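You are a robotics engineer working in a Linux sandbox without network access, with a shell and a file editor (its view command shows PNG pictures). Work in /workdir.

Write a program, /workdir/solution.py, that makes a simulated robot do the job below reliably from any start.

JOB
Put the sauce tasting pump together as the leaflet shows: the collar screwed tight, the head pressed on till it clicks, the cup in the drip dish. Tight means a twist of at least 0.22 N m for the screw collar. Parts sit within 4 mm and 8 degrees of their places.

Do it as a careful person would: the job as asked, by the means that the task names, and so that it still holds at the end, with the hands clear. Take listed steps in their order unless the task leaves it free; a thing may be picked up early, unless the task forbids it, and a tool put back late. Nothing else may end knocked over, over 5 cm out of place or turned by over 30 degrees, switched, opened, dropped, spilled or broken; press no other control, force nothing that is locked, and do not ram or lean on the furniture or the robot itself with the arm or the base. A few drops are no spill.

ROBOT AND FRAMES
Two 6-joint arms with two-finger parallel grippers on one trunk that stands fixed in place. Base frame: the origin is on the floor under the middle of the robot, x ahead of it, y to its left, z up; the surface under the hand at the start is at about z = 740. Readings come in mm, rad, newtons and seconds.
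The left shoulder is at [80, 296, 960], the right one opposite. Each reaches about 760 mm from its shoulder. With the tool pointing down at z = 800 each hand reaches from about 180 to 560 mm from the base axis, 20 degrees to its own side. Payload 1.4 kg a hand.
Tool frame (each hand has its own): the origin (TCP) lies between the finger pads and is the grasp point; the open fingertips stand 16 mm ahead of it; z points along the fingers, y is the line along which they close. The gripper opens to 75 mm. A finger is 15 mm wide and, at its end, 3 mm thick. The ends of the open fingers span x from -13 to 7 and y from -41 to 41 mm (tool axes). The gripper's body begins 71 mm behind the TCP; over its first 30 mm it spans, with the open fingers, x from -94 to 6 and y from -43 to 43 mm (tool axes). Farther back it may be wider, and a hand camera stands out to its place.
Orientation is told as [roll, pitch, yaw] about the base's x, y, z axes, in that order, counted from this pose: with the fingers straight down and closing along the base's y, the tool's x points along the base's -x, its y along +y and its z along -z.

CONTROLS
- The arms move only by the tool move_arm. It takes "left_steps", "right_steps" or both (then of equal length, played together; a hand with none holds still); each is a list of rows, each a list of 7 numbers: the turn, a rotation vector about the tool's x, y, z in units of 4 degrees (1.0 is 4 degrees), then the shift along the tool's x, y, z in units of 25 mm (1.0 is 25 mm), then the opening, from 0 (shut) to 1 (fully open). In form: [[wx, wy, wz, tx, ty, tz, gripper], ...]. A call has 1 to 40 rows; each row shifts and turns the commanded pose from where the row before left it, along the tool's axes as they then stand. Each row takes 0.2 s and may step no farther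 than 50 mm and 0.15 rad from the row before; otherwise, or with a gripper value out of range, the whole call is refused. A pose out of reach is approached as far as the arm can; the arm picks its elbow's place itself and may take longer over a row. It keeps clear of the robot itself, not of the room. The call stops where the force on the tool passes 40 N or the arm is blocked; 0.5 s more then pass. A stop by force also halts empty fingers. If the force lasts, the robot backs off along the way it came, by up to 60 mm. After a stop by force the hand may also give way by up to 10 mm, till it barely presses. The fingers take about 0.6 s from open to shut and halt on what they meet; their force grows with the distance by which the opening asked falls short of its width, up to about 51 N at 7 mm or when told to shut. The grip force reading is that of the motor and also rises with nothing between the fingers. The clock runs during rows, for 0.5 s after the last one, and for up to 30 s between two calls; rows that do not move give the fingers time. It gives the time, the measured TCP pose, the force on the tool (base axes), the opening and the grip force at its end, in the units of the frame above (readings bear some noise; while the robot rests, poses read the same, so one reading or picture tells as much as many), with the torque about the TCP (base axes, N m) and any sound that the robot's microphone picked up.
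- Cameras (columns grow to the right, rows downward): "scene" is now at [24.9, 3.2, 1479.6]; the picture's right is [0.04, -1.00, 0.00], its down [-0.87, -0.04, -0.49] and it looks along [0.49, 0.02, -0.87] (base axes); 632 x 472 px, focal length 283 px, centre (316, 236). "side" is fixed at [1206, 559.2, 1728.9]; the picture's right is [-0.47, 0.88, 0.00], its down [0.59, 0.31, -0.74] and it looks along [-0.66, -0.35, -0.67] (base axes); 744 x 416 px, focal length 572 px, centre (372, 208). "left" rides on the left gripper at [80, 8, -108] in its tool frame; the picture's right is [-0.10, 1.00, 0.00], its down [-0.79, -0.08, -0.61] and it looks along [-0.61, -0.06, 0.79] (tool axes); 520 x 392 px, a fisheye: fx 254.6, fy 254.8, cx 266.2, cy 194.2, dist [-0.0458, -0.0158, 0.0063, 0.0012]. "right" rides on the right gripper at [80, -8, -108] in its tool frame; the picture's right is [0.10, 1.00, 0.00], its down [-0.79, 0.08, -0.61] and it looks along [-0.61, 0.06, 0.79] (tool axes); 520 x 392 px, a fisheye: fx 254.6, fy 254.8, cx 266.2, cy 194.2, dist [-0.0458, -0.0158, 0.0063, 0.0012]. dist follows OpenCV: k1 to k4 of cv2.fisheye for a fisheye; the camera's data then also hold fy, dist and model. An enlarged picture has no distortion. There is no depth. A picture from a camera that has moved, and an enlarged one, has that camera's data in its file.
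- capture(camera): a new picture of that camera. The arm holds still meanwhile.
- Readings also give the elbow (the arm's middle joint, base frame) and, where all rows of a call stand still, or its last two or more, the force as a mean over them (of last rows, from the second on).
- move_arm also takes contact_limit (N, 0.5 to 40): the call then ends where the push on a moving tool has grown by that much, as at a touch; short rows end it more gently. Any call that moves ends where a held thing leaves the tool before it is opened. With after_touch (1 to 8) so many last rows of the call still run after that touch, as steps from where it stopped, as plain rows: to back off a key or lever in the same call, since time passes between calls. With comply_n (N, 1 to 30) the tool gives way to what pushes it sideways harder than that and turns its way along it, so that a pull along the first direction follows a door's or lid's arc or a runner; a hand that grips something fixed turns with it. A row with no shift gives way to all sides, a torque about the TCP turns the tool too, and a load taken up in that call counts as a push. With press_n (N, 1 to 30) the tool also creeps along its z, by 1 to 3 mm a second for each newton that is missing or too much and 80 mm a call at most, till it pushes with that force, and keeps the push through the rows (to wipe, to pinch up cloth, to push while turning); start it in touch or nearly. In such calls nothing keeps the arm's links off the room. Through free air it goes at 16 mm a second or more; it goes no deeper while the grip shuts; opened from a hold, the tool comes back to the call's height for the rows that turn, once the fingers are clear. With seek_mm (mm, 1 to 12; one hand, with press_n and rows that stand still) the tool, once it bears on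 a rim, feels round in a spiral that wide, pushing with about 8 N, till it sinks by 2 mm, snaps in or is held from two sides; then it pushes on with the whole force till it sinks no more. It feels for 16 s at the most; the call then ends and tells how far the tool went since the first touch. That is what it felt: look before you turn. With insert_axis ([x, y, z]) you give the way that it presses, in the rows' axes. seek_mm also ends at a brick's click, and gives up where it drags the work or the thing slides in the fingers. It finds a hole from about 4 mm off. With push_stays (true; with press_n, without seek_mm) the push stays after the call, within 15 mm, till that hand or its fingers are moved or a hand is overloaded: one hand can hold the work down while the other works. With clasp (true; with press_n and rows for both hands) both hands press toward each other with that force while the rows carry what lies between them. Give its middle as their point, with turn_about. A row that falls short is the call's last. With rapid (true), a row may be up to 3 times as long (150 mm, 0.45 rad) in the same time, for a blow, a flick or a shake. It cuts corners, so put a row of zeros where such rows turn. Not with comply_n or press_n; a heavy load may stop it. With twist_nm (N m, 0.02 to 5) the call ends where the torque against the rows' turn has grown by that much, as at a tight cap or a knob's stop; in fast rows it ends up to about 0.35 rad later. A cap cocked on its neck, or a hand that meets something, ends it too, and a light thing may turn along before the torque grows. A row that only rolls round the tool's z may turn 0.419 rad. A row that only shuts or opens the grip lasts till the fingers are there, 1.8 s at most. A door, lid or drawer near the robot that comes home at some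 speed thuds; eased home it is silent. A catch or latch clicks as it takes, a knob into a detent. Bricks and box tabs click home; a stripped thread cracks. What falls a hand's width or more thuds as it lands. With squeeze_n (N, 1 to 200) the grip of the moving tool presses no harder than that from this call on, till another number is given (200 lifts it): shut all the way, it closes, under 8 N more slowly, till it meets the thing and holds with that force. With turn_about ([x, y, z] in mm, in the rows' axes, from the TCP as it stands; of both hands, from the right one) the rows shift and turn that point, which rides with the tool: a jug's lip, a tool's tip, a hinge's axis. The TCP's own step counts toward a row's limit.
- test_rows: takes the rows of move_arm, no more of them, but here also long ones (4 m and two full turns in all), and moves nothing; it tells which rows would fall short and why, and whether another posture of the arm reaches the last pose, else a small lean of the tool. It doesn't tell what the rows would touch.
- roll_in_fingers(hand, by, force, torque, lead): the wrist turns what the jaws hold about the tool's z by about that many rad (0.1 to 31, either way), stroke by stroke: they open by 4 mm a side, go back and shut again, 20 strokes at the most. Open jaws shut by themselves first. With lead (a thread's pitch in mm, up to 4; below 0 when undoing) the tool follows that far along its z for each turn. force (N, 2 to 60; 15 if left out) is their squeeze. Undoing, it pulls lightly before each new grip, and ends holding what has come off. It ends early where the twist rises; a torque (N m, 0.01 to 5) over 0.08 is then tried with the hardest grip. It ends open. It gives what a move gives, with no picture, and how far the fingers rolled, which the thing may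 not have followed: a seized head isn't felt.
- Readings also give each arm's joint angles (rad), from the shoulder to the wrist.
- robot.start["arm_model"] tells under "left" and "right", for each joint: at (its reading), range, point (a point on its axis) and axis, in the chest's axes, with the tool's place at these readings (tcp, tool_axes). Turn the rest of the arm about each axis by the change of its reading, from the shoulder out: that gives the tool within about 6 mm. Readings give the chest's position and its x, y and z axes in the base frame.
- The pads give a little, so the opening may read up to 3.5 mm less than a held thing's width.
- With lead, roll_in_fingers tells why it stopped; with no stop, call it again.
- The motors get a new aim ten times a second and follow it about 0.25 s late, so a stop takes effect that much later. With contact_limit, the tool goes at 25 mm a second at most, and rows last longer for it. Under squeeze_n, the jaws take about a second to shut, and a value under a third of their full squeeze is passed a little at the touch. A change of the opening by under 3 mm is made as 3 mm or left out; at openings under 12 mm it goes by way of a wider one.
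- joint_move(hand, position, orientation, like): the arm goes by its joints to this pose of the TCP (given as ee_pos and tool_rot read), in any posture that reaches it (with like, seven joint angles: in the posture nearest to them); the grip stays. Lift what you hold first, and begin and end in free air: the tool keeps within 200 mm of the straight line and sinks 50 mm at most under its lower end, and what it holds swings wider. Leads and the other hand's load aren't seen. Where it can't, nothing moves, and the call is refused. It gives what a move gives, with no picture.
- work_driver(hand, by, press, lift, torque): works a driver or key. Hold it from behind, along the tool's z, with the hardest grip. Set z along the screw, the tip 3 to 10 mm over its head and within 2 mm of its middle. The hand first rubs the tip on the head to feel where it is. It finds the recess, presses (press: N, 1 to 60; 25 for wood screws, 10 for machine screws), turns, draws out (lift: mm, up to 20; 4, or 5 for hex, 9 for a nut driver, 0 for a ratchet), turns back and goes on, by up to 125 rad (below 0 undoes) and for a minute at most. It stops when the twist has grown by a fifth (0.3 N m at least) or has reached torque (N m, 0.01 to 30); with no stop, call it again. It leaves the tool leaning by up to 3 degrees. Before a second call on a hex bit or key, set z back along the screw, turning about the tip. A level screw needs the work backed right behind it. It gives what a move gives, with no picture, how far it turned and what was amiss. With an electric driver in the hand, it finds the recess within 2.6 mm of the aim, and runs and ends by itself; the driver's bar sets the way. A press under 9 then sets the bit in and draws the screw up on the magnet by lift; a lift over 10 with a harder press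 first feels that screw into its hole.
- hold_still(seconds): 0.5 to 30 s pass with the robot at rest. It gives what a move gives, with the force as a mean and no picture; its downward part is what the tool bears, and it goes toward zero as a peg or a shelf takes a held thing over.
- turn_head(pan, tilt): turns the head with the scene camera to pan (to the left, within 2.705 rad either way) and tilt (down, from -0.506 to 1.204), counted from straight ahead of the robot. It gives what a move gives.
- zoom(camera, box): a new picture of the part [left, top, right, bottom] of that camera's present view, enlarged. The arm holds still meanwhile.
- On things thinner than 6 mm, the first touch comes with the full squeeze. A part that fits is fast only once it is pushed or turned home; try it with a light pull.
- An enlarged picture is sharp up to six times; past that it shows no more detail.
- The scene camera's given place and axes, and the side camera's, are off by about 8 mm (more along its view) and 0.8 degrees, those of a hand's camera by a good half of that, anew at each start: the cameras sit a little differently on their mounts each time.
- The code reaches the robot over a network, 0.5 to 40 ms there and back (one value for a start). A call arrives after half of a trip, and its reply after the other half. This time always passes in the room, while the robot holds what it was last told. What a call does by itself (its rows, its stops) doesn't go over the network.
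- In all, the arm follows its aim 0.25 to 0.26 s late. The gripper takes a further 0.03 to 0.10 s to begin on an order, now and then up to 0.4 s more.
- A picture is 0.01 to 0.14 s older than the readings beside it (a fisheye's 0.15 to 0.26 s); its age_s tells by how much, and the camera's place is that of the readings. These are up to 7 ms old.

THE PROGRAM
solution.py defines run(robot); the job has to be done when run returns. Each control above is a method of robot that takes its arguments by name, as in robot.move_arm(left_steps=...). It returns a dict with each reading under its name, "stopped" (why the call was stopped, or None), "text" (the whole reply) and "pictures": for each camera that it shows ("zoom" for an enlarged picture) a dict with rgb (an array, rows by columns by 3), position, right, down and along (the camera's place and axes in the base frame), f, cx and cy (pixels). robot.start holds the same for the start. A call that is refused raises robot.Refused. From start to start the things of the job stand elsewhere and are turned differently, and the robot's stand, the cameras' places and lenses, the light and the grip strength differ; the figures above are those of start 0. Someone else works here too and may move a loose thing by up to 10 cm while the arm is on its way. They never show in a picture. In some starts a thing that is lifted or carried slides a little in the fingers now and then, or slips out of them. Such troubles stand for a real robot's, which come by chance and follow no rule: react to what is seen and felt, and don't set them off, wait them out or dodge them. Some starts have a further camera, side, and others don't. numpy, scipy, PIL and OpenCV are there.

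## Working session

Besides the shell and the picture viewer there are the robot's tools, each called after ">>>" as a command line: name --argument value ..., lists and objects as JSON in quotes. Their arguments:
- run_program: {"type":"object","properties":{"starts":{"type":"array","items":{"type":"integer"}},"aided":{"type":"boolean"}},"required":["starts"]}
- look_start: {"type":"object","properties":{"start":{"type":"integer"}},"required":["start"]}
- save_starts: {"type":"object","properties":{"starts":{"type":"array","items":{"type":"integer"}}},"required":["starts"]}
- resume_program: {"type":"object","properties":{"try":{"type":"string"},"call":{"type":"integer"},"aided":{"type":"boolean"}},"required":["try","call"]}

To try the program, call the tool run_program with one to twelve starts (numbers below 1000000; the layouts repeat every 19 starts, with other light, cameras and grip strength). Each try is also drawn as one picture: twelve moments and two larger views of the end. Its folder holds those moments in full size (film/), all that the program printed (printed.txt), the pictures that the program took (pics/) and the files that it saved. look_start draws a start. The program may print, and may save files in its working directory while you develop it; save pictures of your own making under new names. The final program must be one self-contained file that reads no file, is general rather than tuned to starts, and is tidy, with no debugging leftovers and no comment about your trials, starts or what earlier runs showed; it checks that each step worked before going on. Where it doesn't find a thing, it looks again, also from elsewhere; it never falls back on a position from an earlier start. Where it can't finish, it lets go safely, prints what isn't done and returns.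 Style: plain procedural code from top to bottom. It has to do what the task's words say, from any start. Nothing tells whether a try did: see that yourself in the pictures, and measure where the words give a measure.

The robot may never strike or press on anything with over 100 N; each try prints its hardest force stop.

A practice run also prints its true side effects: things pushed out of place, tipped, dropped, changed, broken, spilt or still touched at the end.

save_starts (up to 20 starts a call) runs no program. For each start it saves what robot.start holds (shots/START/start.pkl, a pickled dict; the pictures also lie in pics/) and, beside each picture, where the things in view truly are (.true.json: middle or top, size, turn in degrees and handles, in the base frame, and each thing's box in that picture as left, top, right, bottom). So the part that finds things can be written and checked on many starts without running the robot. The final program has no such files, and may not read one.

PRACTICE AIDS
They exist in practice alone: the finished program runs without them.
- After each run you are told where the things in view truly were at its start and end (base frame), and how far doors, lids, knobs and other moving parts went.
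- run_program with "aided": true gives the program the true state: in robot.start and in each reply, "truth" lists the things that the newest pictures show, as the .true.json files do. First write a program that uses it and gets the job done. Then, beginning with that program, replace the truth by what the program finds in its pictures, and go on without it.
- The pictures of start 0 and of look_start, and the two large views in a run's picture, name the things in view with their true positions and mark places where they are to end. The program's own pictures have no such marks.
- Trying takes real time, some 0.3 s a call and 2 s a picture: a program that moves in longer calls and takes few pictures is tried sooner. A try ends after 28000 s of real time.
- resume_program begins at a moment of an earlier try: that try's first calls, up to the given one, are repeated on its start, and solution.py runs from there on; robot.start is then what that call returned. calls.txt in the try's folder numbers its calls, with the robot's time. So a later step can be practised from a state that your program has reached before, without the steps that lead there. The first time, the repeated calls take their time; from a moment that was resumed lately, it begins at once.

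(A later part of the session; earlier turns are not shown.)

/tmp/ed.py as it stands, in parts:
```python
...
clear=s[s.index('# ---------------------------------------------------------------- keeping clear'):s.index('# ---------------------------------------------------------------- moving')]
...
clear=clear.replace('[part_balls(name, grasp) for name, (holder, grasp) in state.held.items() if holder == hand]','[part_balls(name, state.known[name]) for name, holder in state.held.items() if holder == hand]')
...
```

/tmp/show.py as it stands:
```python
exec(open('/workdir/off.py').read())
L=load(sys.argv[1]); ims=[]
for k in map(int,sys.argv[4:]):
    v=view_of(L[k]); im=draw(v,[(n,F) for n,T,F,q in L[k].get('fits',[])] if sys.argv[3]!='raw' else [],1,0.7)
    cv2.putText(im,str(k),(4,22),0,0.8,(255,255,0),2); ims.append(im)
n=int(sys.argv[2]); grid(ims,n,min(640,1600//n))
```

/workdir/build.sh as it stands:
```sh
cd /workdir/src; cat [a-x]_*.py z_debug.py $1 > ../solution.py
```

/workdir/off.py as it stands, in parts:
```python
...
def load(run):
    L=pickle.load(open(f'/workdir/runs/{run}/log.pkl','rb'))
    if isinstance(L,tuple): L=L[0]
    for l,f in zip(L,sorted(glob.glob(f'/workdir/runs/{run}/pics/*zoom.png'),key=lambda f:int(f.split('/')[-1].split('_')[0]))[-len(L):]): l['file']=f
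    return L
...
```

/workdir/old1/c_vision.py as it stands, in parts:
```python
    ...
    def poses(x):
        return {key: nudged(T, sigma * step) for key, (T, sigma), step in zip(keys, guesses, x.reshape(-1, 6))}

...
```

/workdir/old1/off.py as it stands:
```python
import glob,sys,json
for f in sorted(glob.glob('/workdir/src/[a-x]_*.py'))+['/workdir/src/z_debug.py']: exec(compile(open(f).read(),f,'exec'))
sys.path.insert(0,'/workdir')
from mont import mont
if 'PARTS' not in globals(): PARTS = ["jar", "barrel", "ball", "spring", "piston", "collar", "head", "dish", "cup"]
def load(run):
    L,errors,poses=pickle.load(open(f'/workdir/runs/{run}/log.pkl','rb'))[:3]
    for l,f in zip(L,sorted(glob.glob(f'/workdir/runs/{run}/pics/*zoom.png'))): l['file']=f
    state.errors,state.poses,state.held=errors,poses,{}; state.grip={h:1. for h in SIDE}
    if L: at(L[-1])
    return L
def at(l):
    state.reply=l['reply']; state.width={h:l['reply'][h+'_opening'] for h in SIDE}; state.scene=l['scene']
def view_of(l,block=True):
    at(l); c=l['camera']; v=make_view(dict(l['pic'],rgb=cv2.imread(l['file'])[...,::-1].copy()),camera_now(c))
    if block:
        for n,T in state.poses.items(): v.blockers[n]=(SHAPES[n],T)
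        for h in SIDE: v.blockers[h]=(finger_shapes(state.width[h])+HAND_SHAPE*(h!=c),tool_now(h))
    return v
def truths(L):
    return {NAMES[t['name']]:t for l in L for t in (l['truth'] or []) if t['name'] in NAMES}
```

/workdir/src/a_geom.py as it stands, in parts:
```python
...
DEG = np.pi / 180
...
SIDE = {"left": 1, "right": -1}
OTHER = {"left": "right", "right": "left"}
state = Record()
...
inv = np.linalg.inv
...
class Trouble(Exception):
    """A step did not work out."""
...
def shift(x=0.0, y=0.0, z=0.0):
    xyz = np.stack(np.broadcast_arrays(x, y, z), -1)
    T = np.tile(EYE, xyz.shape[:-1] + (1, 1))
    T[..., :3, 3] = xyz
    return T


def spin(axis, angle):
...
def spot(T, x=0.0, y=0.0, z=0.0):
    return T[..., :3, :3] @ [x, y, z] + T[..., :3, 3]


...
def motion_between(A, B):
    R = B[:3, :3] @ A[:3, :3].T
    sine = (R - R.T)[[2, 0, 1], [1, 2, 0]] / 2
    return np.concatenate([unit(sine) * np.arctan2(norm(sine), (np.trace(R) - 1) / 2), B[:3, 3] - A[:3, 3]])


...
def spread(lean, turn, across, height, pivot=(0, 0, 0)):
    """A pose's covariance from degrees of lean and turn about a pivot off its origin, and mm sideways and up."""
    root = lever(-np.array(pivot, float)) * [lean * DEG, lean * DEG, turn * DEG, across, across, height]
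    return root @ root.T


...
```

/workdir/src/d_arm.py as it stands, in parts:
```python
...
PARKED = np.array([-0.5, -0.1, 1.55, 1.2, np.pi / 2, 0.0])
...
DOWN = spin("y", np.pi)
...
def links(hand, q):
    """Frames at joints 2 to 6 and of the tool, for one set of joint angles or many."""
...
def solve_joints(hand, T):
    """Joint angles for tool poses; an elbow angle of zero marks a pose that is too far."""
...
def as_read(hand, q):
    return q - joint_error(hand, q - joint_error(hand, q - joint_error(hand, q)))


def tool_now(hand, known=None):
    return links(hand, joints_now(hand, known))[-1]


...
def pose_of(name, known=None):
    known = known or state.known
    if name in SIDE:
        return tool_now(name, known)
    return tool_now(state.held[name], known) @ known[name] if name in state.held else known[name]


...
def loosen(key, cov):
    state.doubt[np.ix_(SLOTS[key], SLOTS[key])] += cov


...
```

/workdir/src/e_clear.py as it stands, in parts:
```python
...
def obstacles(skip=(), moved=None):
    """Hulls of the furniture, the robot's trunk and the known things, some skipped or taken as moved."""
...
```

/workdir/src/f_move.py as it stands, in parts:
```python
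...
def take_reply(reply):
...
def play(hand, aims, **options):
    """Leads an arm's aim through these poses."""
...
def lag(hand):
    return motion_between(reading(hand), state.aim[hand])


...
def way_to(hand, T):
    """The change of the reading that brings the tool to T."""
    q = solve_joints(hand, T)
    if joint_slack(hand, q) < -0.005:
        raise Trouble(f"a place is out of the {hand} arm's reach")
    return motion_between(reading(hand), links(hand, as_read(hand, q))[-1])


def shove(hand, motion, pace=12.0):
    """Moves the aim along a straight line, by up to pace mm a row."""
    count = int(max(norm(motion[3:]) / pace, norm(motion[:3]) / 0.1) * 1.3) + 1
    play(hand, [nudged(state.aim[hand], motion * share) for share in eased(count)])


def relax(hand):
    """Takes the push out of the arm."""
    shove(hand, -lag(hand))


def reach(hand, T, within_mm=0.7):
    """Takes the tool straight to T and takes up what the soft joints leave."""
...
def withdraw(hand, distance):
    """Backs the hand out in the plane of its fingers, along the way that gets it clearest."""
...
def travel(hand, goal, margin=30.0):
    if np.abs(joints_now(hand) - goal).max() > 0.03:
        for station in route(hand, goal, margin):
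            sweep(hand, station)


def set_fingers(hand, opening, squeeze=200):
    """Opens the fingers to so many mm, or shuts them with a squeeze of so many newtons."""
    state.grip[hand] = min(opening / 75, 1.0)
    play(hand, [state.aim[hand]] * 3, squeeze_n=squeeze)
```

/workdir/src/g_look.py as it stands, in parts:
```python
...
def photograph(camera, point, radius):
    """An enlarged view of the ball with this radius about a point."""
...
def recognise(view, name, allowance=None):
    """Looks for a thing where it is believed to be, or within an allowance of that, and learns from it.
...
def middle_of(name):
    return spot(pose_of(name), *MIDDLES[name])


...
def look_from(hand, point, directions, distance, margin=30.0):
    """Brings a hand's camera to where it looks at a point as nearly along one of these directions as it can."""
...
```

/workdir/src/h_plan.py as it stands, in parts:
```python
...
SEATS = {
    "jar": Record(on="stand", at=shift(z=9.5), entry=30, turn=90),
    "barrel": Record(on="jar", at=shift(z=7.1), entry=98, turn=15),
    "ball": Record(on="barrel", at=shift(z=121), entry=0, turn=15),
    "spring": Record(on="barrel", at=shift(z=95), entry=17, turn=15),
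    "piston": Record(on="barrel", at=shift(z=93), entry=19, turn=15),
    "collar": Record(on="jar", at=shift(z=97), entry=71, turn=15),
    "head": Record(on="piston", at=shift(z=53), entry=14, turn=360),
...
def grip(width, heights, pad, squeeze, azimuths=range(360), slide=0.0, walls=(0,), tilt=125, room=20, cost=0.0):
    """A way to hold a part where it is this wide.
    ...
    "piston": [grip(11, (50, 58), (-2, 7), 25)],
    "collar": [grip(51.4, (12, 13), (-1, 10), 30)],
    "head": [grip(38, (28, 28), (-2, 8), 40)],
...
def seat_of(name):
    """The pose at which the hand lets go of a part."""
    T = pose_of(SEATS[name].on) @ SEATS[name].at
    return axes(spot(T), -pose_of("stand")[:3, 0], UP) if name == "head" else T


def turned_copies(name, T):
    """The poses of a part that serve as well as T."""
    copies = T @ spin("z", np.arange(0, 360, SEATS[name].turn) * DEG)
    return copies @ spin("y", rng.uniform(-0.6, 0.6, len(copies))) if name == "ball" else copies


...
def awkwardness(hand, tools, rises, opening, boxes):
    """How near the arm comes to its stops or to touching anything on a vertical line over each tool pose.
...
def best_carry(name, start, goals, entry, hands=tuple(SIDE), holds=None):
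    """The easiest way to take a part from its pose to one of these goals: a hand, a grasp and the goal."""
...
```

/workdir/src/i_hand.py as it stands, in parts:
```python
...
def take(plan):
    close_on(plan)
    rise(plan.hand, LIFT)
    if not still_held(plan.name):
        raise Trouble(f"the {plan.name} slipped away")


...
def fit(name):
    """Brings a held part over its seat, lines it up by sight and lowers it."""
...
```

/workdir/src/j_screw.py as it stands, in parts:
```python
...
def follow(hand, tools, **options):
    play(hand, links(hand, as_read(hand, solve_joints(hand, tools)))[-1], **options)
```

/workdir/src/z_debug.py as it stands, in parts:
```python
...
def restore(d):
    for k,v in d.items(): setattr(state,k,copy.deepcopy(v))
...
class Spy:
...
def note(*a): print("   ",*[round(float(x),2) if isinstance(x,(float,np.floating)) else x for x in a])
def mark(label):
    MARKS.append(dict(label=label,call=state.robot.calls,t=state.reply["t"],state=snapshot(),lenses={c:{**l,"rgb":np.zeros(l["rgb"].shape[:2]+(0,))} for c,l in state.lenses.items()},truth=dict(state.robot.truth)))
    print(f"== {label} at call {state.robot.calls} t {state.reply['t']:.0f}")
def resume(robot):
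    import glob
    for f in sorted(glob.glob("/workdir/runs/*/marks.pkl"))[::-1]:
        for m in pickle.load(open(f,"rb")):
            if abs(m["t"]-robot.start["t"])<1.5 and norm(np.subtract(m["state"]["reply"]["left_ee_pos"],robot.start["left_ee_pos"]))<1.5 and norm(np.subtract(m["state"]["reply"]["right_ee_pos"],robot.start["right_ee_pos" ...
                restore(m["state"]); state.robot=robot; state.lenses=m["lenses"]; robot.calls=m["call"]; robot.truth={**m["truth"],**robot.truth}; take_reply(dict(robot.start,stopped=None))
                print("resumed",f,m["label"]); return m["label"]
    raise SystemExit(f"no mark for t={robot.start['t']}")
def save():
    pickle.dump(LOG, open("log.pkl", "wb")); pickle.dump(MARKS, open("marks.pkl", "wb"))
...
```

View /workdir/runs/019_start0/film.png

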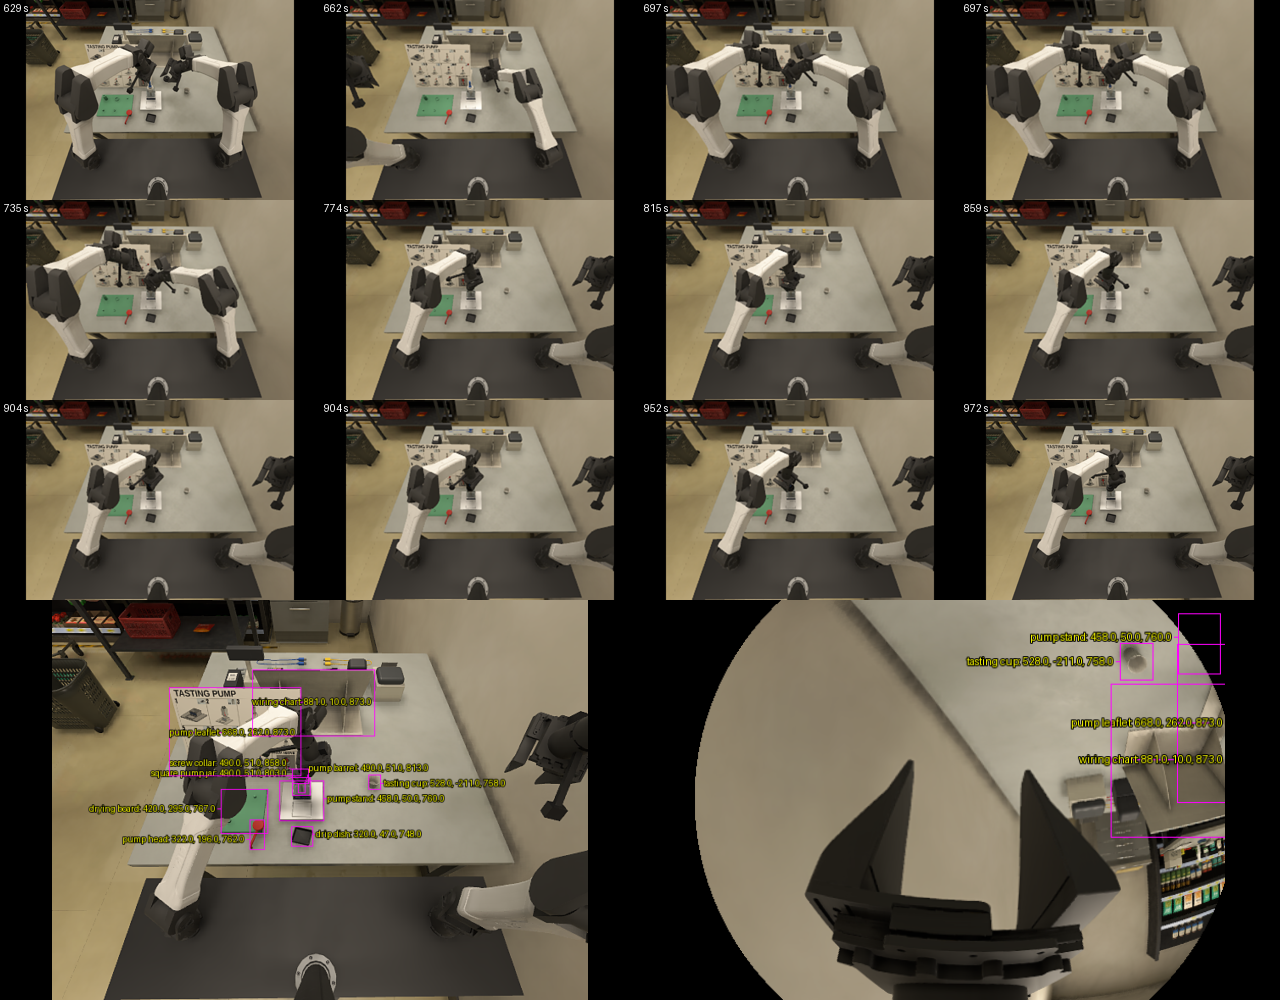

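```bash
cd /workdir; tail -12 runs/019_start0/calls.txt; cat >> src/z_debug.py <<'E'
def resume_log(robot, run):
    l=[l for l in pickle.load(open(f"/workdir/runs/{run}/log.pkl","rb")) if l["state"]["reply"]["t"]<=robot.start["t"]+.01][-1]
    restore(l["state"]); state.robot=robot; state.lenses=pickle.load(open("/workdir/runs/018_start0/marks.pkl","rb"))[0]["lenses"]; state.aim={}; take_reply(dict(robot.start,stopped=None))
E
cat > src/y_dev2.py <<'E'
def run(robot):
    robot=Spy(robot)
    try:
        resume_log(robot,"019_start0"); n="collar"; hand="left"
        print(robot.start["text"][:900])
        state.grip["left"]=0
        look_from("right",middle_of(n),[(0.3,1,-.3)],170,20)
        v=photograph("right",middle_of(n),45)
        v=photograph("left",middle_of(n),45)
        print(state.width, robot.truth["collar"],robot.truth["jar"])
    except Exception: traceback.print_exc()
    save()
E
sh build.sh y_dev2.py
```

```text
939 953.7 s move_arm
940 956.4 s move_arm
941 957.5 s move_arm
942 959.2 s move_arm
943 960.4 s move_arm
944 961.6 s move_arm
945 963.2 s move_arm
946 964.9 s move_arm
947 966.5 s move_arm
948 968.2 s move_arm
949 969.3 s move_arm
950 972.2 s move_arm
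```

>>> resume_program --try "runs/019_start0" --call 950 --aided true

```text
start 0: the program ran to its end; ended at 978 s after 5 calls; force stops 0; side effects: pump collar is still touched; picture: runs/020_start0/film.png
truly, at the start (base frame, mm): square pump jar middle [346.0, -279.0, 792.0], turned 164.0 degrees; pump barrel middle [432.0, 206.0, 761.0], turned 148.0 degrees; valve ball middle [296.0, 395.0, 746.0], turned 151.0 degrees; pump spring middle [536.0, 251.0, 758.0], turned 106.0 degrees; pump piston middle [346.0, 345.0, 781.0], turned -146.0 degrees; drip dish middle [320.0, 47.0, 748.0], turned 77.0 degrees; tasting cup middle [528.0, -211.0, 758.0], turned -43.0 degrees; screw collar middle [654.0, -68.0, 754.0], turned -55.0 degrees; pump head middle [322.0, 196.0, 762.0], turned -109.0 degrees; drying board middle [420.0, 295.0, 767.0], turned -90.0 degrees; pump stand middle [458.0, 50.0, 760.0], turned -90.0 degrees; pump leaflet middle [668.0, 262.0, 873.0], turned -91.0 degrees
truly, at the end (base frame, mm): square pump jar middle [490.0, 53.0, 804.0], turned 90.0 degrees; pump barrel middle [489.0, 54.0, 815.0], turned 46.0 degrees; pump piston middle [490.0, 59.0, 885.0], turned 125.0 degrees; drip dish middle [320.0, 47.0, 748.0], turned 77.0 degrees; tasting cup middle [528.0, -211.0, 758.0], turned -43.0 degrees; screw collar middle [490.0, 57.0, 860.0], turned -25.0 degrees; pump head middle [322.0, 196.0, 762.0], turned -109.0 degrees; pump stand middle [458.0, 50.0, 760.0], turned -90.0 degrees; pump leaflet middle [668.0, 262.0, 873.0], turned -91.0 degrees; drying board middle [420.0, 295.0, 767.0], turned -90.0 degrees; wiring chart middle [881.0, 10.0, 873.0], turned 90.0 degrees
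t: 971.0
left_ee_pos: [490.8, 30.3, 873.3]
left_tool_rot: [0.079, -0.339, -1.665]
left_contact_force: [-2.7, -0.4, 0.5]
left_wrist_torque: [-0.08, -0.06, -0.07]
left_opening: 40.0
left_grip_force: 10.0
left_joint angles: [0.546, 0.871, 0.0, 0.993, 1.051, 1.306, -1.073]
left_elbow: [249.8, 185.0, 1129.8]
right_ee_pos: [328.2, -445.1, 1078.1]
right_tool_rot: [0.019, -0.478, -0.513]
right_contact_force: [0.1, -0.9, -0.5]
right_wrist_torque: [0.01, -0.03, 0.0]
right_opening: 59.5
right_grip_force: 0.1
right_joint angles: [-0.504, -0.087, 0.0, 1.539, 1.211, 1.555, 0.007]
right_elbow: [57.9, -298.9, 1223.0]
left joints allow a turn about the tool's z of: [0.873, -3.142]
chest position: [0.0, -0.0, 960.0]
chest axes: [[1.0, 0.0, 0.0], [0.0, 1.0, 0.0001], [0.0, -0.0001, 1.0]]
head pan, tilt: [-0.002, 1.051]
{'left': 40.0, 'right': 59.5} {'name': 'screw collar', 'centre': [490.0, 57.0, 860.0], 'size': [52.0, 52.0, 29.0], 'yaw': -25.0, 'tilt': 4, 'foot_top_z': [843.0, 877.0]} {'name': 'square pump jar', 'centre': [490.0, 53.0, 804.0], 'size': [56.0, 56.0, 105.0], 'yaw': 90.0, 'tilt': 4, 'foot_top_z': [750.0, 859.0]}
```

```bash
cd /workdir; cat > src/y_dev2.py <<'E'
def run(robot):
    robot=Spy(robot)
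    try:
        resume_log(robot,"019_start0"); n="collar"; hand="left"
        print(state.width); state.grip={"left":0,"right":.8}
        set_fingers(hand,0,40)
        T0=tool_now(hand); c=shift(*spot(pose_of(n))); print(inv(c)@T0)
        for a in np.arange(2,75,2):
            follow(hand,(shift(z=-2)@c@spin("z",-a*DEG)@inv(c)@T0)[None])
            r=state.reply; l=lag(hand); m=motion_between(T0,tool_now(hand))
            print(a,r["left_wrist_torque"],f"lag {l[2]/DEG:.1f} turned {m[2]/DEG:.1f}",l[3:].round(1),r["left_opening"],[x for x in r["text"].split("\n") if "sound" in x])
            if a%8==0:
                photograph(hand,middle_of(n),45); print("    ",[(robot.truth[k]["yaw"],robot.truth[k]["tilt"],robot.truth[k]["centre"]) for k in("collar","jar","stand")])
            if abs(r["left_wrist_torque"][2])>1.6: break
    except Exception: traceback.print_exc()
    save()
E
sh build.sh y_dev2.py
```

```text
(no output)
```

>>> resume_program --try "runs/019_start0" --call 948 --aided true

```text
start 0: the program ran to its end; ended at 976 s after 8 calls; force stops 0; side effects: pump piston is still touched; pump collar is still touched; picture: runs/021_start0/film.png
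truly, at the start (base frame, mm): square pump jar middle [346.0, -279.0, 792.0], turned 164.0 degrees; pump barrel middle [432.0, 206.0, 761.0], turned 148.0 degrees; valve ball middle [296.0, 395.0, 746.0], turned 151.0 degrees; pump spring middle [536.0, 251.0, 758.0], turned 106.0 degrees; pump piston middle [346.0, 345.0, 781.0], turned -146.0 degrees; drip dish middle [320.0, 47.0, 748.0], turned 77.0 degrees; tasting cup middle [528.0, -211.0, 758.0], turned -43.0 degrees; screw collar middle [654.0, -68.0, 754.0], turned -55.0 degrees; pump head middle [322.0, 196.0, 762.0], turned -109.0 degrees; drying board middle [420.0, 295.0, 767.0], turned -90.0 degrees; pump stand middle [458.0, 50.0, 760.0], turned -90.0 degrees; pump leaflet middle [668.0, 262.0, 873.0], turned -91.0 degrees
truly, at the end (base frame, mm): square pump jar middle [490.0, 50.0, 802.0], turned 90.0 degrees; pump barrel middle [490.0, 50.0, 813.0], turned 46.0 degrees; pump piston middle [489.0, 50.0, 884.0], turned 124.0 degrees; drip dish middle [320.0, 47.0, 748.0], turned 77.0 degrees; tasting cup middle [528.0, -211.0, 758.0], turned -43.0 degrees; screw collar middle [490.0, 50.0, 858.0], turned -25.0 degrees; pump head middle [322.0, 196.0, 762.0], turned -109.0 degrees; pump stand middle [458.0, 50.0, 760.0], turned -90.0 degrees; pump leaflet middle [668.0, 262.0, 873.0], turned -91.0 degrees; drying board middle [420.0, 295.0, 767.0], turned -90.0 degrees; wiring chart middle [881.0, 10.0, 873.0], turned 90.0 degrees
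{'left': 44.2, 'right': 59.5}
[[-0.44  0.88  0.16  3.27]
 [ 0.84  0.47 -0.27 -8.53]
 [-0.32  0.01 -0.95 22.01]
 [ 0.    0.    0.    1.  ]]
2 [0.06, -0.04, -0.13] lag 1.1 turned -3.1 [-0.8  2.  -2.2] 37.1 []
4 [-0.01, -0.15, -0.06] lag 0.7 turned -4.8 [-0.8  2.3 -2.1] 36.5 []
6 [0.02, -0.1, 0.11] lag -0.1 turned -5.9 [-1.4  2.7 -2.4] 36.2 []
8 [-0.02, -0.05, 0.29] lag -1.2 turned -6.8 [-1.5  2.8 -2.3] 35.8 []
     [(-24.0, 5, [485.0, 57.0, 861.0]), (90.0, 5, [488.0, 53.0, 806.0]), (-90.0, 0, [457.0, 50.0, 760.0])]
   !! 8 move_arm stopped in row 1 (left hand): the held thing left the tool; the commanded pose is now the measured one []
Traceback (most recent call last):
  File "solution.py", line 1309, in run
    follow(hand,(shift(z=-2)@c@spin("z",-a*DEG)@inv(c)@T0)[None])
    ~~~~~~^^^^^^^^^^^^^^^^^^^^^^^^^^^^^^^^^^^^^^^^^^^^^^^^^^^^^^^
  File "solution.py", line 1205, in follow
    play(hand, links(hand, as_read(hand, solve_joints(hand, tools)))[-1], **options)
    ~~~~^^^^^^^^^^^^^^^^^^^^^^^^^^^^^^^^^^^^^^^^^^^^^^^^^^^^^^^^^^^^^^^^^^^^^^^^^^^^
  File "solution.py", line 716, in play
    raise Trouble(f"the {hand} arm was stopped: {state.reply['stopped']}")
<run_path>.Trouble: the left arm was stopped: stopped in row 1 (left hand): the held thing left the tool; the commanded pose is now the measured one
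```

>>> resume_program --try "runs/019_start0" --call 940 --aided true

```text
start 0: the program ran to its end; ended at 996 s after 56 calls; force stops 0; side effects: pump collar is still touched; picture: runs/022_start0/film.png
truly, at the start (base frame, mm): square pump jar middle [346.0, -279.0, 792.0], turned 164.0 degrees; pump barrel middle [432.0, 206.0, 761.0], turned 148.0 degrees; valve ball middle [296.0, 395.0, 746.0], turned 151.0 degrees; pump spring middle [536.0, 251.0, 758.0], turned 106.0 degrees; pump piston middle [346.0, 345.0, 781.0], turned -146.0 degrees; drip dish middle [320.0, 47.0, 748.0], turned 77.0 degrees; tasting cup middle [528.0, -211.0, 758.0], turned -43.0 degrees; screw collar middle [654.0, -68.0, 754.0], turned -55.0 degrees; pump head middle [322.0, 196.0, 762.0], turned -109.0 degrees; drying board middle [420.0, 295.0, 767.0], turned -90.0 degrees; pump stand middle [458.0, 50.0, 760.0], turned -90.0 degrees; pump leaflet middle [668.0, 262.0, 873.0], turned -91.0 degrees
truly, at the end (base frame, mm): square pump jar middle [490.0, 49.0, 803.0], turned 85.0 degrees; pump barrel middle [489.0, 50.0, 813.0], turned 38.0 degrees; pump piston middle [489.0, 50.0, 884.0], turned 115.0 degrees; drip dish middle [320.0, 47.0, 748.0], turned 77.0 degrees; tasting cup middle [528.0, -211.0, 758.0], turned -43.0 degrees; screw collar middle [489.0, 50.0, 858.0], turned -38.0 degrees; pump head middle [322.0, 196.0, 762.0], turned -109.0 degrees; pump stand middle [457.0, 51.0, 760.0], turned -94.0 degrees; pump leaflet middle [668.0, 262.0, 873.0], turned -91.0 degrees; drying board middle [420.0, 295.0, 767.0], turned -90.0 degrees; wiring chart middle [881.0, 10.0, 873.0], turned 90.0 degrees
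2 [-0.2  0.3 -2.2] 50.9 []
     [(-25.0, 1, [489.0, 51.0, 858.0]), (88.0, 1, [490.0, 50.0, 803.0]), (-90.0, 0, [458.0, 50.0, 760.0])]
26 [0.3, 0.14, 0.72] lag -3.4 turned -22.5 [-1.3 -1.3 -1.7] 50.9 []
28 [0.2, 0.09, 0.6] lag -3.8 turned -24.1 [-0.1  0.4 -1.6] 50.9 []
30 [0.13, 0.05, 0.72] lag -4.0 turned -25.9 [-1.3  0.3 -2.3] 50.9 []
32 [0.12, 0.03, 0.64] lag -4.1 turned -27.9 [-1.5  0.4 -1.7] 50.9 []
     [(-28.0, 0, [490.0, 51.0, 858.0]), (88.0, 0, [490.0, 50.0, 803.0]), (-90.0, 0, [458.0, 50.0, 760.0])]
34 [0.07, 0.0, 0.66] lag -4.2 turned -29.8 [-2.   0.3 -1.7] 50.9 []
36 [0.19, 0.01, 0.94] lag -4.8 turned -31.1 [-2.5  0.1 -1.9] 50.9 []
38 [-0.07, -0.11, 1.05] lag -5.4 turned -32.6 [-2.   0.4 -1.4] 50.9 []
40 [0.09, 0.07, 0.94] lag -5.7 turned -34.2 [-2.3  0.9 -2. ] 50.9 []
     [(-32.0, 0, [490.0, 50.0, 858.0]), (88.0, 0, [490.0, 50.0, 803.0]), (-90.0, 0, [457.0, 50.0, 760.0])]
42 [0.14, 0.13, 0.96] lag -5.6 turned -36.3 [-2.4  0.9 -1.9] 50.9 []
44 [0.07, 0.07, 0.96] lag -5.9 turned -37.9 [-2.3  1.1 -1.6] 50.6 []
46 [0.07, 0.09, 0.97] lag -6.1 turned -39.8 [-2.3  1.3 -1.7] 50.6 []
48 [0.06, 0.08, 1.12] lag -5.8 turned -42.1 [-3.   0.9 -2. ] 50.6 []
     [(-34.0, 0, [490.0, 50.0, 858.0]), (87.0, 0, [490.0, 50.0, 803.0]), (-92.0, 0, [457.0, 50.0, 760.0])]
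50 [0.03, 0.05, 0.83] lag -5.3 turned -44.6 [-3.4  1.3 -1.8] 50.9 []
52 [0.02, -0.01, 0.84] lag -5.2 turned -46.7 [-4.   1.4 -1.8] 50.9 []
54 [-0.04, -0.07, 0.71] lag -5.1 turned -48.8 [-4.5  1.5 -1.6] 50.9 []
56 [-0.01, 0.07, 0.67] lag -4.2 turned -51.7 [-4.6  1.7 -1.8] 50.9 []
     [(-35.0, 0, [490.0, 50.0, 858.0]), (87.0, 0, [490.0, 50.0, 803.0]), (-92.0, 0, [457.0, 50.0, 760.0])]
58 [0.01, 0.07, 0.7] lag -4.5 turned -53.4 [-3.9  1.8 -1.8] 50.6 []
60 [0.03, 0.07, 0.75] lag -5.0 turned -54.9 [-3.9  2.  -1.8] 50.6 []
62 [0.03, 0.01, 0.84] lag -4.7 turned -57.2 [-3.2  2.  -1.5] 50.6 []
64 [0.0, 0.05, 0.91] lag -5.5 turned -58.4 [-2.7  2.3 -1.6] 50.6 []
     [(-36.0, 0, [490.0, 50.0, 858.0]), (87.0, 0, [490.0, 50.0, 803.0]), (-92.0, 0, [457.0, 50.0, 760.0])]
66 [0.06, 0.03, 1.0] lag -6.0 turned -59.9 [-3.   2.5 -1.7] 50.6 []
68 [0.05, 0.03, 1.06] lag -6.3 turned -61.6 [-2.8  2.9 -1.9] 50.6 []
70 [0.09, 0.07, 0.96] lag -5.5 turned -64.4 [-3.6  2.5 -1.7] 50.9 []
72 [0.06, 0.04, 0.82] lag -4.9 turned -67.0 [-3.7  3.1 -2. ] 50.9 []
     [(-38.0, 0, [489.0, 50.0, 858.0]), (85.0, 0, [490.0, 49.0, 803.0]), (-94.0, 0, [457.0, 51.0, 760.0])]
74 [0.09, 0.07, 0.74] lag -4.4 turned -69.4 [-4.   3.9 -1.9] 50.9 []
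```

```bash
cd /workdir; head -21 runs/022_start0/printed.txt; grep -h "sound" -r runs/022_start0/printed.txt | head -3
```

```text
{'left': 51.5, 'right': 59.5}
[[-0.48 -0.87  0.12 -3.13]
 [-0.84  0.5   0.24 -3.54]
 [-0.26  0.01 -0.96 17.69]
 [ 0.    0.    0.    1.  ]]
2 [0.09, 0.08, 0.08] lag -0.1 turned -1.9 [-0.2  0.6 -2.6] 50.9 []
4 [0.08, 0.07, 0.04] lag -0.4 turned -3.6 [-0.4 -0.7 -2.1] 50.9 []
6 [0.08, 0.09, 0.06] lag -0.1 turned -5.9 [-0.5 -0.3 -2.3] 50.9 []
8 [0.09, 0.13, 0.07] lag -0.1 turned -7.9 [-0.3  0.  -2.5] 50.9 []
     [(-12.0, 1, [489.0, 50.0, 858.0]), (89.0, 1, [490.0, 50.0, 803.0]), (-90.0, 0, [458.0, 50.0, 760.0])]
10 [0.09, 0.11, 0.08] lag -0.4 turned -9.6 [-0.4 -0.1 -2.1] 50.9 []
12 [0.08, 0.08, 0.08] lag -0.4 turned -11.6 [ 0.2 -0.  -1.9] 50.9 []
14 [0.02, -0.05, 0.04] lag -0.6 turned -13.4 [-0.3 -0.9 -1.5] 50.9 []
16 [0.04, 0.09, 0.21] lag -0.9 turned -15.1 [-0.1 -0.3 -2.2] 50.9 []
     [(-19.0, 1, [489.0, 51.0, 858.0]), (88.0, 1, [490.0, 50.0, 803.0]), (-90.0, 0, [458.0, 50.0, 760.0])]
18 [0.14, 0.31, 0.3] lag -1.2 turned -16.8 [ 0.1  0.7 -2.6] 50.9 []
20 [0.13, 0.06, 0.28] lag -1.8 turned -18.2 [-0.3 -0.2 -2.2] 50.9 []
22 [0.18, 0.18, 0.46] lag -2.2 turned -19.8 [-0.7 -1.  -2.5] 50.9 []
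24 [0.16, 0.13, 0.49] lag -2.7 turned -21.2 [-0.2  0.3 -2.2] 50.9 []
     [(-25.0, 1, [489.0, 51.0, 858.0]), (88.0, 1, [490.0, 50.0, 803.0]), (-90.0, 0, [458.0, 50.0, 760.0])]
26 [0.3, 0.14, 0.72] lag -3.4 turned -22.5 [-1.3 -1.3 -1.7] 50.9 []
```

```bash
cd /workdir; cat > src/j_screw.py <<'E'
# ---------------------------------------------------------------- the collar and the head

SCREWED_DOWN = 93.7
TIGHT = 0.42
WRIST_STIFFNESS = 0.17


def best_stroke():
    """A hand and its poses about the collar, a degree apart, for the longest easy clockwise stroke."""
    best, collar = Record(score=-np.inf), shift(*spot(pose_of("collar")))
    for hand in SIDE:
        for tilt in np.arange(-45, 60, 7.5):
            grasps = spin("z", -np.arange(360) * DEG) @ shift(z=9) @ spin("y", tilt * DEG) @ DOWN @ shift(4, 0, -8)
            easy = awkwardness(hand, collar @ grasps[::5], (-4, 20), 72, obstacles()) < 0.8
            runs = [np.cumprod(np.roll(easy, -k)).sum() for k in range(len(easy))]
            length = min(5 * max(runs) - 5, 180)
            if length > 30 and length - 1.5 * abs(tilt) > best.score:
                grasps = np.roll(grasps, -5 * np.argmax(runs), 0)[:length + 1]
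                best = Record(score=length - 1.5 * abs(tilt), hand=hand, grasps=grasps)
    if best.score == -np.inf:
        raise Trouble("no hand can turn the collar")
    return best.hand, best.grasps


def follow(hand, tools):
    play(hand, links(hand, as_read(hand, solve_joints(hand, tools)))[-1])


def twist(hand):
    """The clockwise twist on the tool in N m, by the torque reading and by the give of the wrist."""
    return np.array([state.reply[hand + "_wrist_torque"][2], -WRIST_STIFFNESS * lag(hand)[2] / DEG])


def thread_left():
    return spot(pose_of("collar"))[2] - seat_of("jar")[2, 3] - SCREWED_DOWN


def turn_stroke(hand, tools, idle):
    """Turns the held collar through these poses. Returns True once the twist is TIGHT over that of idle turning."""
    done, step = 0, 5
    while done < len(tools) - 1:
        ahead = np.arange(done, min(done + step, len(tools) - 1), 6) + 6
        ahead = np.minimum(ahead, min(done + step, len(tools) - 1))
        follow(hand, tools[ahead])
        done, extra = ahead[-1], twist(hand) - np.median(idle, 0)
        TRACE.append(f"{done}:{extra[0]:.2f}/{extra[1]:.2f}")
        if extra.mean() > TIGHT and extra.min() > 0.8 * TIGHT:
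            return True
        if state.width[hand] < 48.5:
            raise Trouble("the fingers slid off the collar")
        if extra.mean() < 0.12:
            idle.append(twist(hand))
        step = 2 if extra.mean() > 0.12 else 30 if thread_left() > 3.3 else 5
    return False


def screw_collar():
    hand, grasps = best_stroke()
    idle = [np.full(2, 0.08)]
    travel(OTHER[hand], PARKED)
    set_fingers(hand, 75)
    travel(hand, solve_joints(hand, shift(*spot(pose_of("collar"), z=20)) @ grasps[0]), 15)
    for _ in range(1600 // len(grasps)):
        reach(hand, shift(*spot(pose_of("collar"))) @ grasps[0], 1.5)
        view = photograph(hand, middle_of("collar"), 50)
        if not recognise(view, "collar", spread(0.3, 0.1, 0.7, 1.2)):
            raise Trouble("the collar is not on the jar")
        tools = shift(*spot(pose_of("collar"))) @ grasps
        reach(hand, tools[0])
        set_fingers(hand, 0, 40)
        TRACE.clear()
        tight = turn_stroke(hand, shift(z=-3) @ tools, idle)
        note("left", thread_left(), " ".join(TRACE[-12:]))
        relax(hand)
        set_fingers(hand, 75)
        if tight:
            return withdraw(hand, 50)
        follow(hand, tools[::-6])
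    raise Trouble("the collar does not get tight")


E
echo 'TRACE=[]' >> src/z_debug.py
python3 - <<'E'
s=open('/workdir/src/h_plan.py').read()
s=s.replace('at=shift(z=97), entry=71','at=shift(z=102.7), entry=65').replace('grip(51.4, (12, 13), (-1, 10), 30)','grip(51.4, (11, 13), (-3, 8), 30)')
open('/workdir/src/h_plan.py','w').write(s)
E
cat > src/y_dev2.py <<'E'
def run(robot):
    robot=Spy(robot)
    try:
        label=resume(robot); n="head"
        if label=="screw":
            screw_collar()
            photograph("scene",middle_of("collar"),100)
            note({k:(t["centre"],t["tilt"],t["yaw"]) for k,t in robot.truth.items() if k in ("collar","stand","piston","jar")})
            mark("head")
        plan=best_carry(n,pose_of(n),turned_copies(n,seat_of(n)),SEATS[n].entry)
        note("plan",plan.hand,plan.cost,np.degrees(np.arccos(-(plan.start@plan.grasp)[2,2])))
        take(plan); hand=plan.hand; loosen("piston",spread(.3,.1,1,1))
        fit(n); mark("press")
    except Exception: traceback.print_exc()
    save()
E
sh build.sh y_dev2.py
```

```text
(no output)
```

>>> resume_program --try "runs/018_start0" --call 784 --aided true

```text
start 0: the program ran to its end; ended at 1006 s after 225 calls; force stops 0; side effects: pump head is still touched; picture: runs/023_start0/film.png
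truly, at the start (base frame, mm): square pump jar middle [346.0, -279.0, 792.0], turned 164.0 degrees; pump barrel middle [432.0, 206.0, 761.0], turned 148.0 degrees; valve ball middle [296.0, 395.0, 746.0], turned 151.0 degrees; pump spring middle [536.0, 251.0, 758.0], turned 106.0 degrees; pump piston middle [346.0, 345.0, 781.0], turned -146.0 degrees; drip dish middle [320.0, 47.0, 748.0], turned 77.0 degrees; tasting cup middle [528.0, -211.0, 758.0], turned -43.0 degrees; screw collar middle [654.0, -68.0, 754.0], turned -55.0 degrees; pump head middle [322.0, 196.0, 762.0], turned -109.0 degrees; drying board middle [420.0, 295.0, 767.0], turned -90.0 degrees; pump stand middle [458.0, 50.0, 760.0], turned -90.0 degrees; pump leaflet middle [668.0, 262.0, 873.0], turned -91.0 degrees
truly, at the end (base frame, mm): square pump jar middle [490.0, 50.0, 802.0], turned 89.0 degrees; pump barrel middle [490.0, 51.0, 813.0], turned 45.0 degrees; pump piston middle [491.0, 50.0, 884.0], turned 119.0 degrees; drip dish middle [320.0, 47.0, 748.0], turned 77.0 degrees; tasting cup middle [528.0, -211.0, 758.0], turned -43.0 degrees; screw collar middle [490.0, 50.0, 858.0], turned -26.0 degrees; pump head middle [464.0, 50.0, 930.0], turned -91.0 degrees; pump stand middle [458.0, 50.0, 760.0], turned -90.0 degrees; pump leaflet middle [668.0, 262.0, 873.0], turned -91.0 degrees; drying board middle [420.0, 295.0, 767.0], turned -90.0 degrees; wiring chart middle [881.0, 10.0, 873.0], turned 90.0 degrees
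:-0.01/0.03 125:0.06/0.01 155:-0.01/-0.05 180:0.02/0.01
      #5 l collar q0.58 sh0.93 s1 d[0.  0.2 0. ][-0.1  0.5 -2.6]
    left 3.86 5:-0.01/0.01 35:0.03/-0.01 65:0.05/0.01 95:0.01/0.01 125:0.04/0.05 155:0.02/-0.02 180:0.03/0.00
      #6 l collar q0.57 sh0.94 s2 d[-0.   0.  -0.1][-0.5 -1.5 -2.5]
    left 2.05 5:0.00/-0.01 10:0.01/0.01 15:0.01/0.06 20:0.08/0.10 25:0.20/0.19 27:0.21/0.30 29:0.20/0.31 31:0.24/0.33 33:0.31/0.34 35:0.37/0.43 37:0.50/0.54
    {'jar': ([490.0, 50.0, 802.0], 0, 89.0), 'piston': ([490.0, 51.0, 883.0], 0, 119.0), 'collar': ([490.0, 50.0, 858.0], 0, -26.0), 'stand': ([457.0, 50.0, 760.0], 0, -90.0)}
== head at call 937 t 942
    plan left 0.05 30.71
      #8 l head q0.78 sh1.00 s3 d[-0.3 -2.2  0.2][-5.   0.2  0.1]
      #9 l head q0.80 sh1.00 s0 d[ 0.  -0.3 -0.1][-0.4  0.8  0.1]
      #10 l head q0.76 sh1.00 s0 d[0.2 0.  0. ][ 0.3 -0.4 -0. ]
    take: missing -0.99 lag [ 4.81 -2.14 -2.4 ]
      #11 l head q0.74 sh1.00 s1 d[ 0.   0.1 -0. ][-0.2 -1.   0.1]
    width 36.8 force 38.7
    grasp off [-0.01  0.28  0.09 -1.15 -1.17 -1.21]
      #12 l head q0.78 sh0.99 s0 d[-1.3  1.1  0.3][ 0.6 -0.6  0.2]
    goal cost 0.01
      #13 l head q0.76 sh0.99 s0 d[-0.3  0.4 -0.3][-0.2  0.1  0.3]
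      #14 r piston q0.88 sh0.44 s1 d[-0.   0.2 -0.1][ 0.2 -1.5 -2. ]
      #14 r head q0.74 sh0.77 s4 d[ 0.1 -0.8  0. ][-0.1 -2.1 -2.7]
      #15 l piston q0.47 sh0.45 s0 d[-0.  0.  0.][-0.   0.2 -0.2]
      #15 l head q0.73 sh1.00 s0 d[-0.1  0.2  0.1][-0.4  0.1  0.1]
    off [-0.15  0.58 -0.11  0.15  0.74  3.43]
      #16 r piston q0.86 sh0.43 s0 d[-0.  0.  0.][-0.  -0.1 -0.1]
      #16 r head q0.77 sh0.74 s0 d[ 0.1 -0.2  0.1][-0.1 -0.6  0.1]
      #17 l piston q0.48 sh0.37 s0 d[ 0.1 -0.  -0. ][-0.1 -0.3  0.1]
      #17 l head q0.76 sh1.00 s0 d[0.  0.1 0. ][-0.2  0.   0.1]
    off [-0.1   0.2  -0.13 -0.42 -0.19 -0.14]
      #18 r piston q0.87 sh0.37 s0 d[0. 0. 0.][ 0.  -0.  -0.1]
      #18 r head q0.77 sh0.74 s0 d[ 0.  -0.2  0.1][-0.3 -0.4  0. ]
      #19 l piston q0.50 sh0.34 s0 d[ 0. -0. -0.][ 0. -0.  0.]
      #19 l head q0.78 sh1.00 s0 d[-0.   0.1 -0.1][-0.3 -0.   0.1]
    off [-0.01 -0.18 -0.09  0.03 -0.18  0.27]
    fit: missing 11.17 lag [ 1.42  0.31 -7.27]
      #20 r piston q0.11 sh0.30 s0 d[ 0.  0. -0.][ 0. -0.  0.]
      #20 r head q0.75 sh0.74 s0 d[ 0.  -0.2  0.1][ 0.1 -0.4  0. ]
      #21 l piston q0.49 sh0.29 s2 d[ 0.1 -0.  -0.1][-0.3 -1.   0.4]
      #21 l head q0.76 sh1.00 s0 d[-0.   0.1 -0. ][-0.1  0.   0.1]
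== press at call 1009 t 1006
```

```bash
cd /workdir; cat > src/y_dev2.py <<'E'
def run(robot):
    robot=Spy(robot)
    try:
        label=resume(robot); n="head"; hand=state.held[n]
        set_fingers(hand,0,200)
        T0=tool_now(hand)
        for k in range(22):
            m=way_to(hand,shift(z=spot(tool_now(hand))[2]-T0[2,3])@T0)*0.7; m[5]=-4
            shove(hand,m); r=state.reply
            snd=[x for x in r["text"].split("\n") if "sound" in x or "click" in x or "microphone" in x or "heard" in x]
            print(k,(motion_between(T0,tool_now(hand))/([DEG]*3+[1]*3)).round(1),lag(hand)[3:].round(1),r[hand+"_contact_force"],r[hand+"_opening"],snd,[a for a in r if "sound" in a or "hear" in a])
            if k%3==2 or snd: photograph(OTHER[hand],spot(pose_of("piston"),z=50),50); print("     ",[robot.truth[k]["centre"] for k in("piston","head","jar")],robot.truth["head"]["tilt"])
            if snd: print(r["text"][-300:]); break
        mark("pressed")
    except Exception: traceback.print_exc()
    save()
E
sh build.sh y_dev2.py; python3 /tmp/show.py 023_start0 4 fit 6 11 12 14 18 19 20 21
```

```text
(no output)
```

>>> resume_program --try "runs/023_start0" --call 1009 --aided true

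```text
start 0: the program ran to its end; ended at 1031 s after 37 calls; force stops 0; side effects: pump head is still touched; picture: runs/024_start0/film.png
truly, at the start (base frame, mm): square pump jar middle [346.0, -279.0, 792.0], turned 164.0 degrees; pump barrel middle [432.0, 206.0, 761.0], turned 148.0 degrees; valve ball middle [296.0, 395.0, 746.0], turned 151.0 degrees; pump spring middle [536.0, 251.0, 758.0], turned 106.0 degrees; pump piston middle [346.0, 345.0, 781.0], turned -146.0 degrees; drip dish middle [320.0, 47.0, 748.0], turned 77.0 degrees; tasting cup middle [528.0, -211.0, 758.0], turned -43.0 degrees; screw collar middle [654.0, -68.0, 754.0], turned -55.0 degrees; pump head middle [322.0, 196.0, 762.0], turned -109.0 degrees; drying board middle [420.0, 295.0, 767.0], turned -90.0 degrees; pump stand middle [458.0, 50.0, 760.0], turned -90.0 degrees; pump leaflet middle [668.0, 262.0, 873.0], turned -91.0 degrees
truly, at the end (base frame, mm): square pump jar middle [491.0, 49.0, 802.0], turned 90.0 degrees; pump barrel middle [491.0, 50.0, 813.0], turned 46.0 degrees; pump piston middle [493.0, 49.0, 883.0], turned 119.0 degrees; drip dish middle [320.0, 47.0, 748.0], turned 77.0 degrees; tasting cup middle [528.0, -211.0, 758.0], turned -43.0 degrees; screw collar middle [491.0, 49.0, 858.0], turned -25.0 degrees; pump head middle [467.0, 49.0, 924.0], turned -91.0 degrees; pump stand middle [458.0, 50.0, 760.0], turned -90.0 degrees; pump leaflet middle [668.0, 262.0, 873.0], turned -91.0 degrees; drying board middle [420.0, 295.0, 767.0], turned -90.0 degrees; wiring chart middle [881.0, 10.0, 873.0], turned 90.0 degrees
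resumed /workdir/runs/023_start0/marks.pkl press
0 [-0.2 -0.4  0.1  1.3 -1.  -0.8] [  0.3   1.2 -10.3] [3.4, -3.2, 4.8] 36.8 [] []
1 [-0.4 -0.7 -0.   0.8 -0.6 -1.1] [ -0.1   1.5 -13.8] [4.9, -3.4, 6.0] 36.8 [] []
2 [-0.3 -0.6  0.1  1.2  0.2 -1.5] [ -1.    1.1 -17.3] [1.8, -0.7, 4.5] 36.8 [] []
      [[492.0, 50.0, 884.0], [465.0, 50.0, 928.0], [490.0, 50.0, 802.0]] 2
3 [-0.3 -0.6  0.   0.8 -1.1 -2.3] [ -1.3   2.5 -20.5] [-5.1, 3.2, 3.2] 36.8 [] []
4 [-0.3 -0.6  0.   1.6 -0.8 -2.4] [ -2.6   3.1 -24.4] [-2.9, 2.3, 4.1] 36.8 [] []
5 [-0.4 -0.6  0.1  2.  -0.5 -2.7] [ -4.1   3.4 -28.1] [-0.9, 1.4, 5.7] 36.8 [] []
      [[493.0, 50.0, 884.0], [466.0, 50.0, 928.0], [491.0, 50.0, 802.0]] 2
6 [-0.3 -0.5  0.   1.4 -0.7 -5.1] [ -4.9   3.9 -29.7] [-2.8, 1.1, 6.3] 36.8 [] []
7 [-0.5 -0.7  0.   1.6 -0.7 -5.4] [ -6.1   4.5 -33.4] [-1.8, 1.8, 8.0] 36.8 [] []
8 [-0.4 -0.7 -0.   2.2 -0.7 -5.8] [ -7.8   5.  -36.9] [-7.0, 3.5, 7.9] 36.8 [] []
      [[493.0, 49.0, 884.0], [466.0, 49.0, 925.0], [491.0, 50.0, 802.0]] 2
9 [-0.5 -1.1  0.   2.3 -0.9 -5.9] [ -9.4   5.8 -40.8] [-0.1, -0.1, 11.0] 36.8 [] []
10 [-0.3 -0.7 -0.1  1.9 -1.3 -6.1] [-10.6   6.9 -44.5] [-3.6, 2.2, 9.5] 36.8 [] []
11 [-0.4 -0.8 -0.   2.3 -1.3 -6.1] [-12.3   7.8 -48.5] [1.3, -2.3, 12.9] 36.8 [] []
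      [[493.0, 49.0, 884.0], [466.0, 49.0, 925.0], [491.0, 50.0, 802.0]] 2
12 [-0.4 -0.8 -0.1  1.6 -1.7 -7. ] [-13.    9.1 -51.6] [-5.5, 2.7, 11.4] 36.8 [] []
13 [-0.2 -1.1 -0.1  2.1 -1.2 -7.4] [-14.5   9.9 -55.2] [-4.0, 2.7, 13.3] 36.8 [] []
14 [-0.2 -0.7 -0.1  2.1 -1.6 -7.5] [-16.   11.1 -59.1] [-2.8, 0.0, 15.3] 36.8 [] []
      [[493.0, 49.0, 883.0], [467.0, 49.0, 925.0], [491.0, 49.0, 802.0]] 2
15 [-0.4 -0.8 -0.2  2.4 -1.5 -7.9] [-17.8  12.2 -62.7] [-2.3, 0.5, 16.1] 36.8 [] []
16 [-0.5 -0.8  0.1  2.5 -1.3 -8.2] [-19.5  13.  -66.4] [-1.9, -0.4, 17.5] 36.8 [] []
17 [-0.5 -0.8  0.1  2.4 -1.4 -8.6] [-21.2  14.1 -70. ] [-2.2, 0.5, 17.5] 36.8 [] []
      [[493.0, 49.0, 883.0], [467.0, 49.0, 924.0], [491.0, 49.0, 802.0]] 2
18 [-0.5 -0.8  0.1  2.8 -1.7 -9.5] [-23.2  15.4 -73.1] [-3.5, 0.5, 17.6] 36.8 [] []
19 [ -0.4  -0.7   0.1   2.7  -1.8 -10. ] [-25.1  16.7 -76.6] [-5.4, 0.7, 19.2] 36.8 [] []
20 [ -0.3  -1.   -0.    2.6  -2.  -10. ] [-26.7  18.2 -80.6] [-3.5, 1.7, 21.9] 36.8 [] []
      [[493.0, 49.0, 883.0], [467.0, 49.0, 924.0], [491.0, 49.0, 802.0]] 2
21 [ -0.3  -1.   -0.1   2.5  -2.1 -10.4] [-28.3  19.7 -84.2] [-3.8, 0.7, 21.2] 36.8 [] []
== pressed at call 1046 t 1031
```

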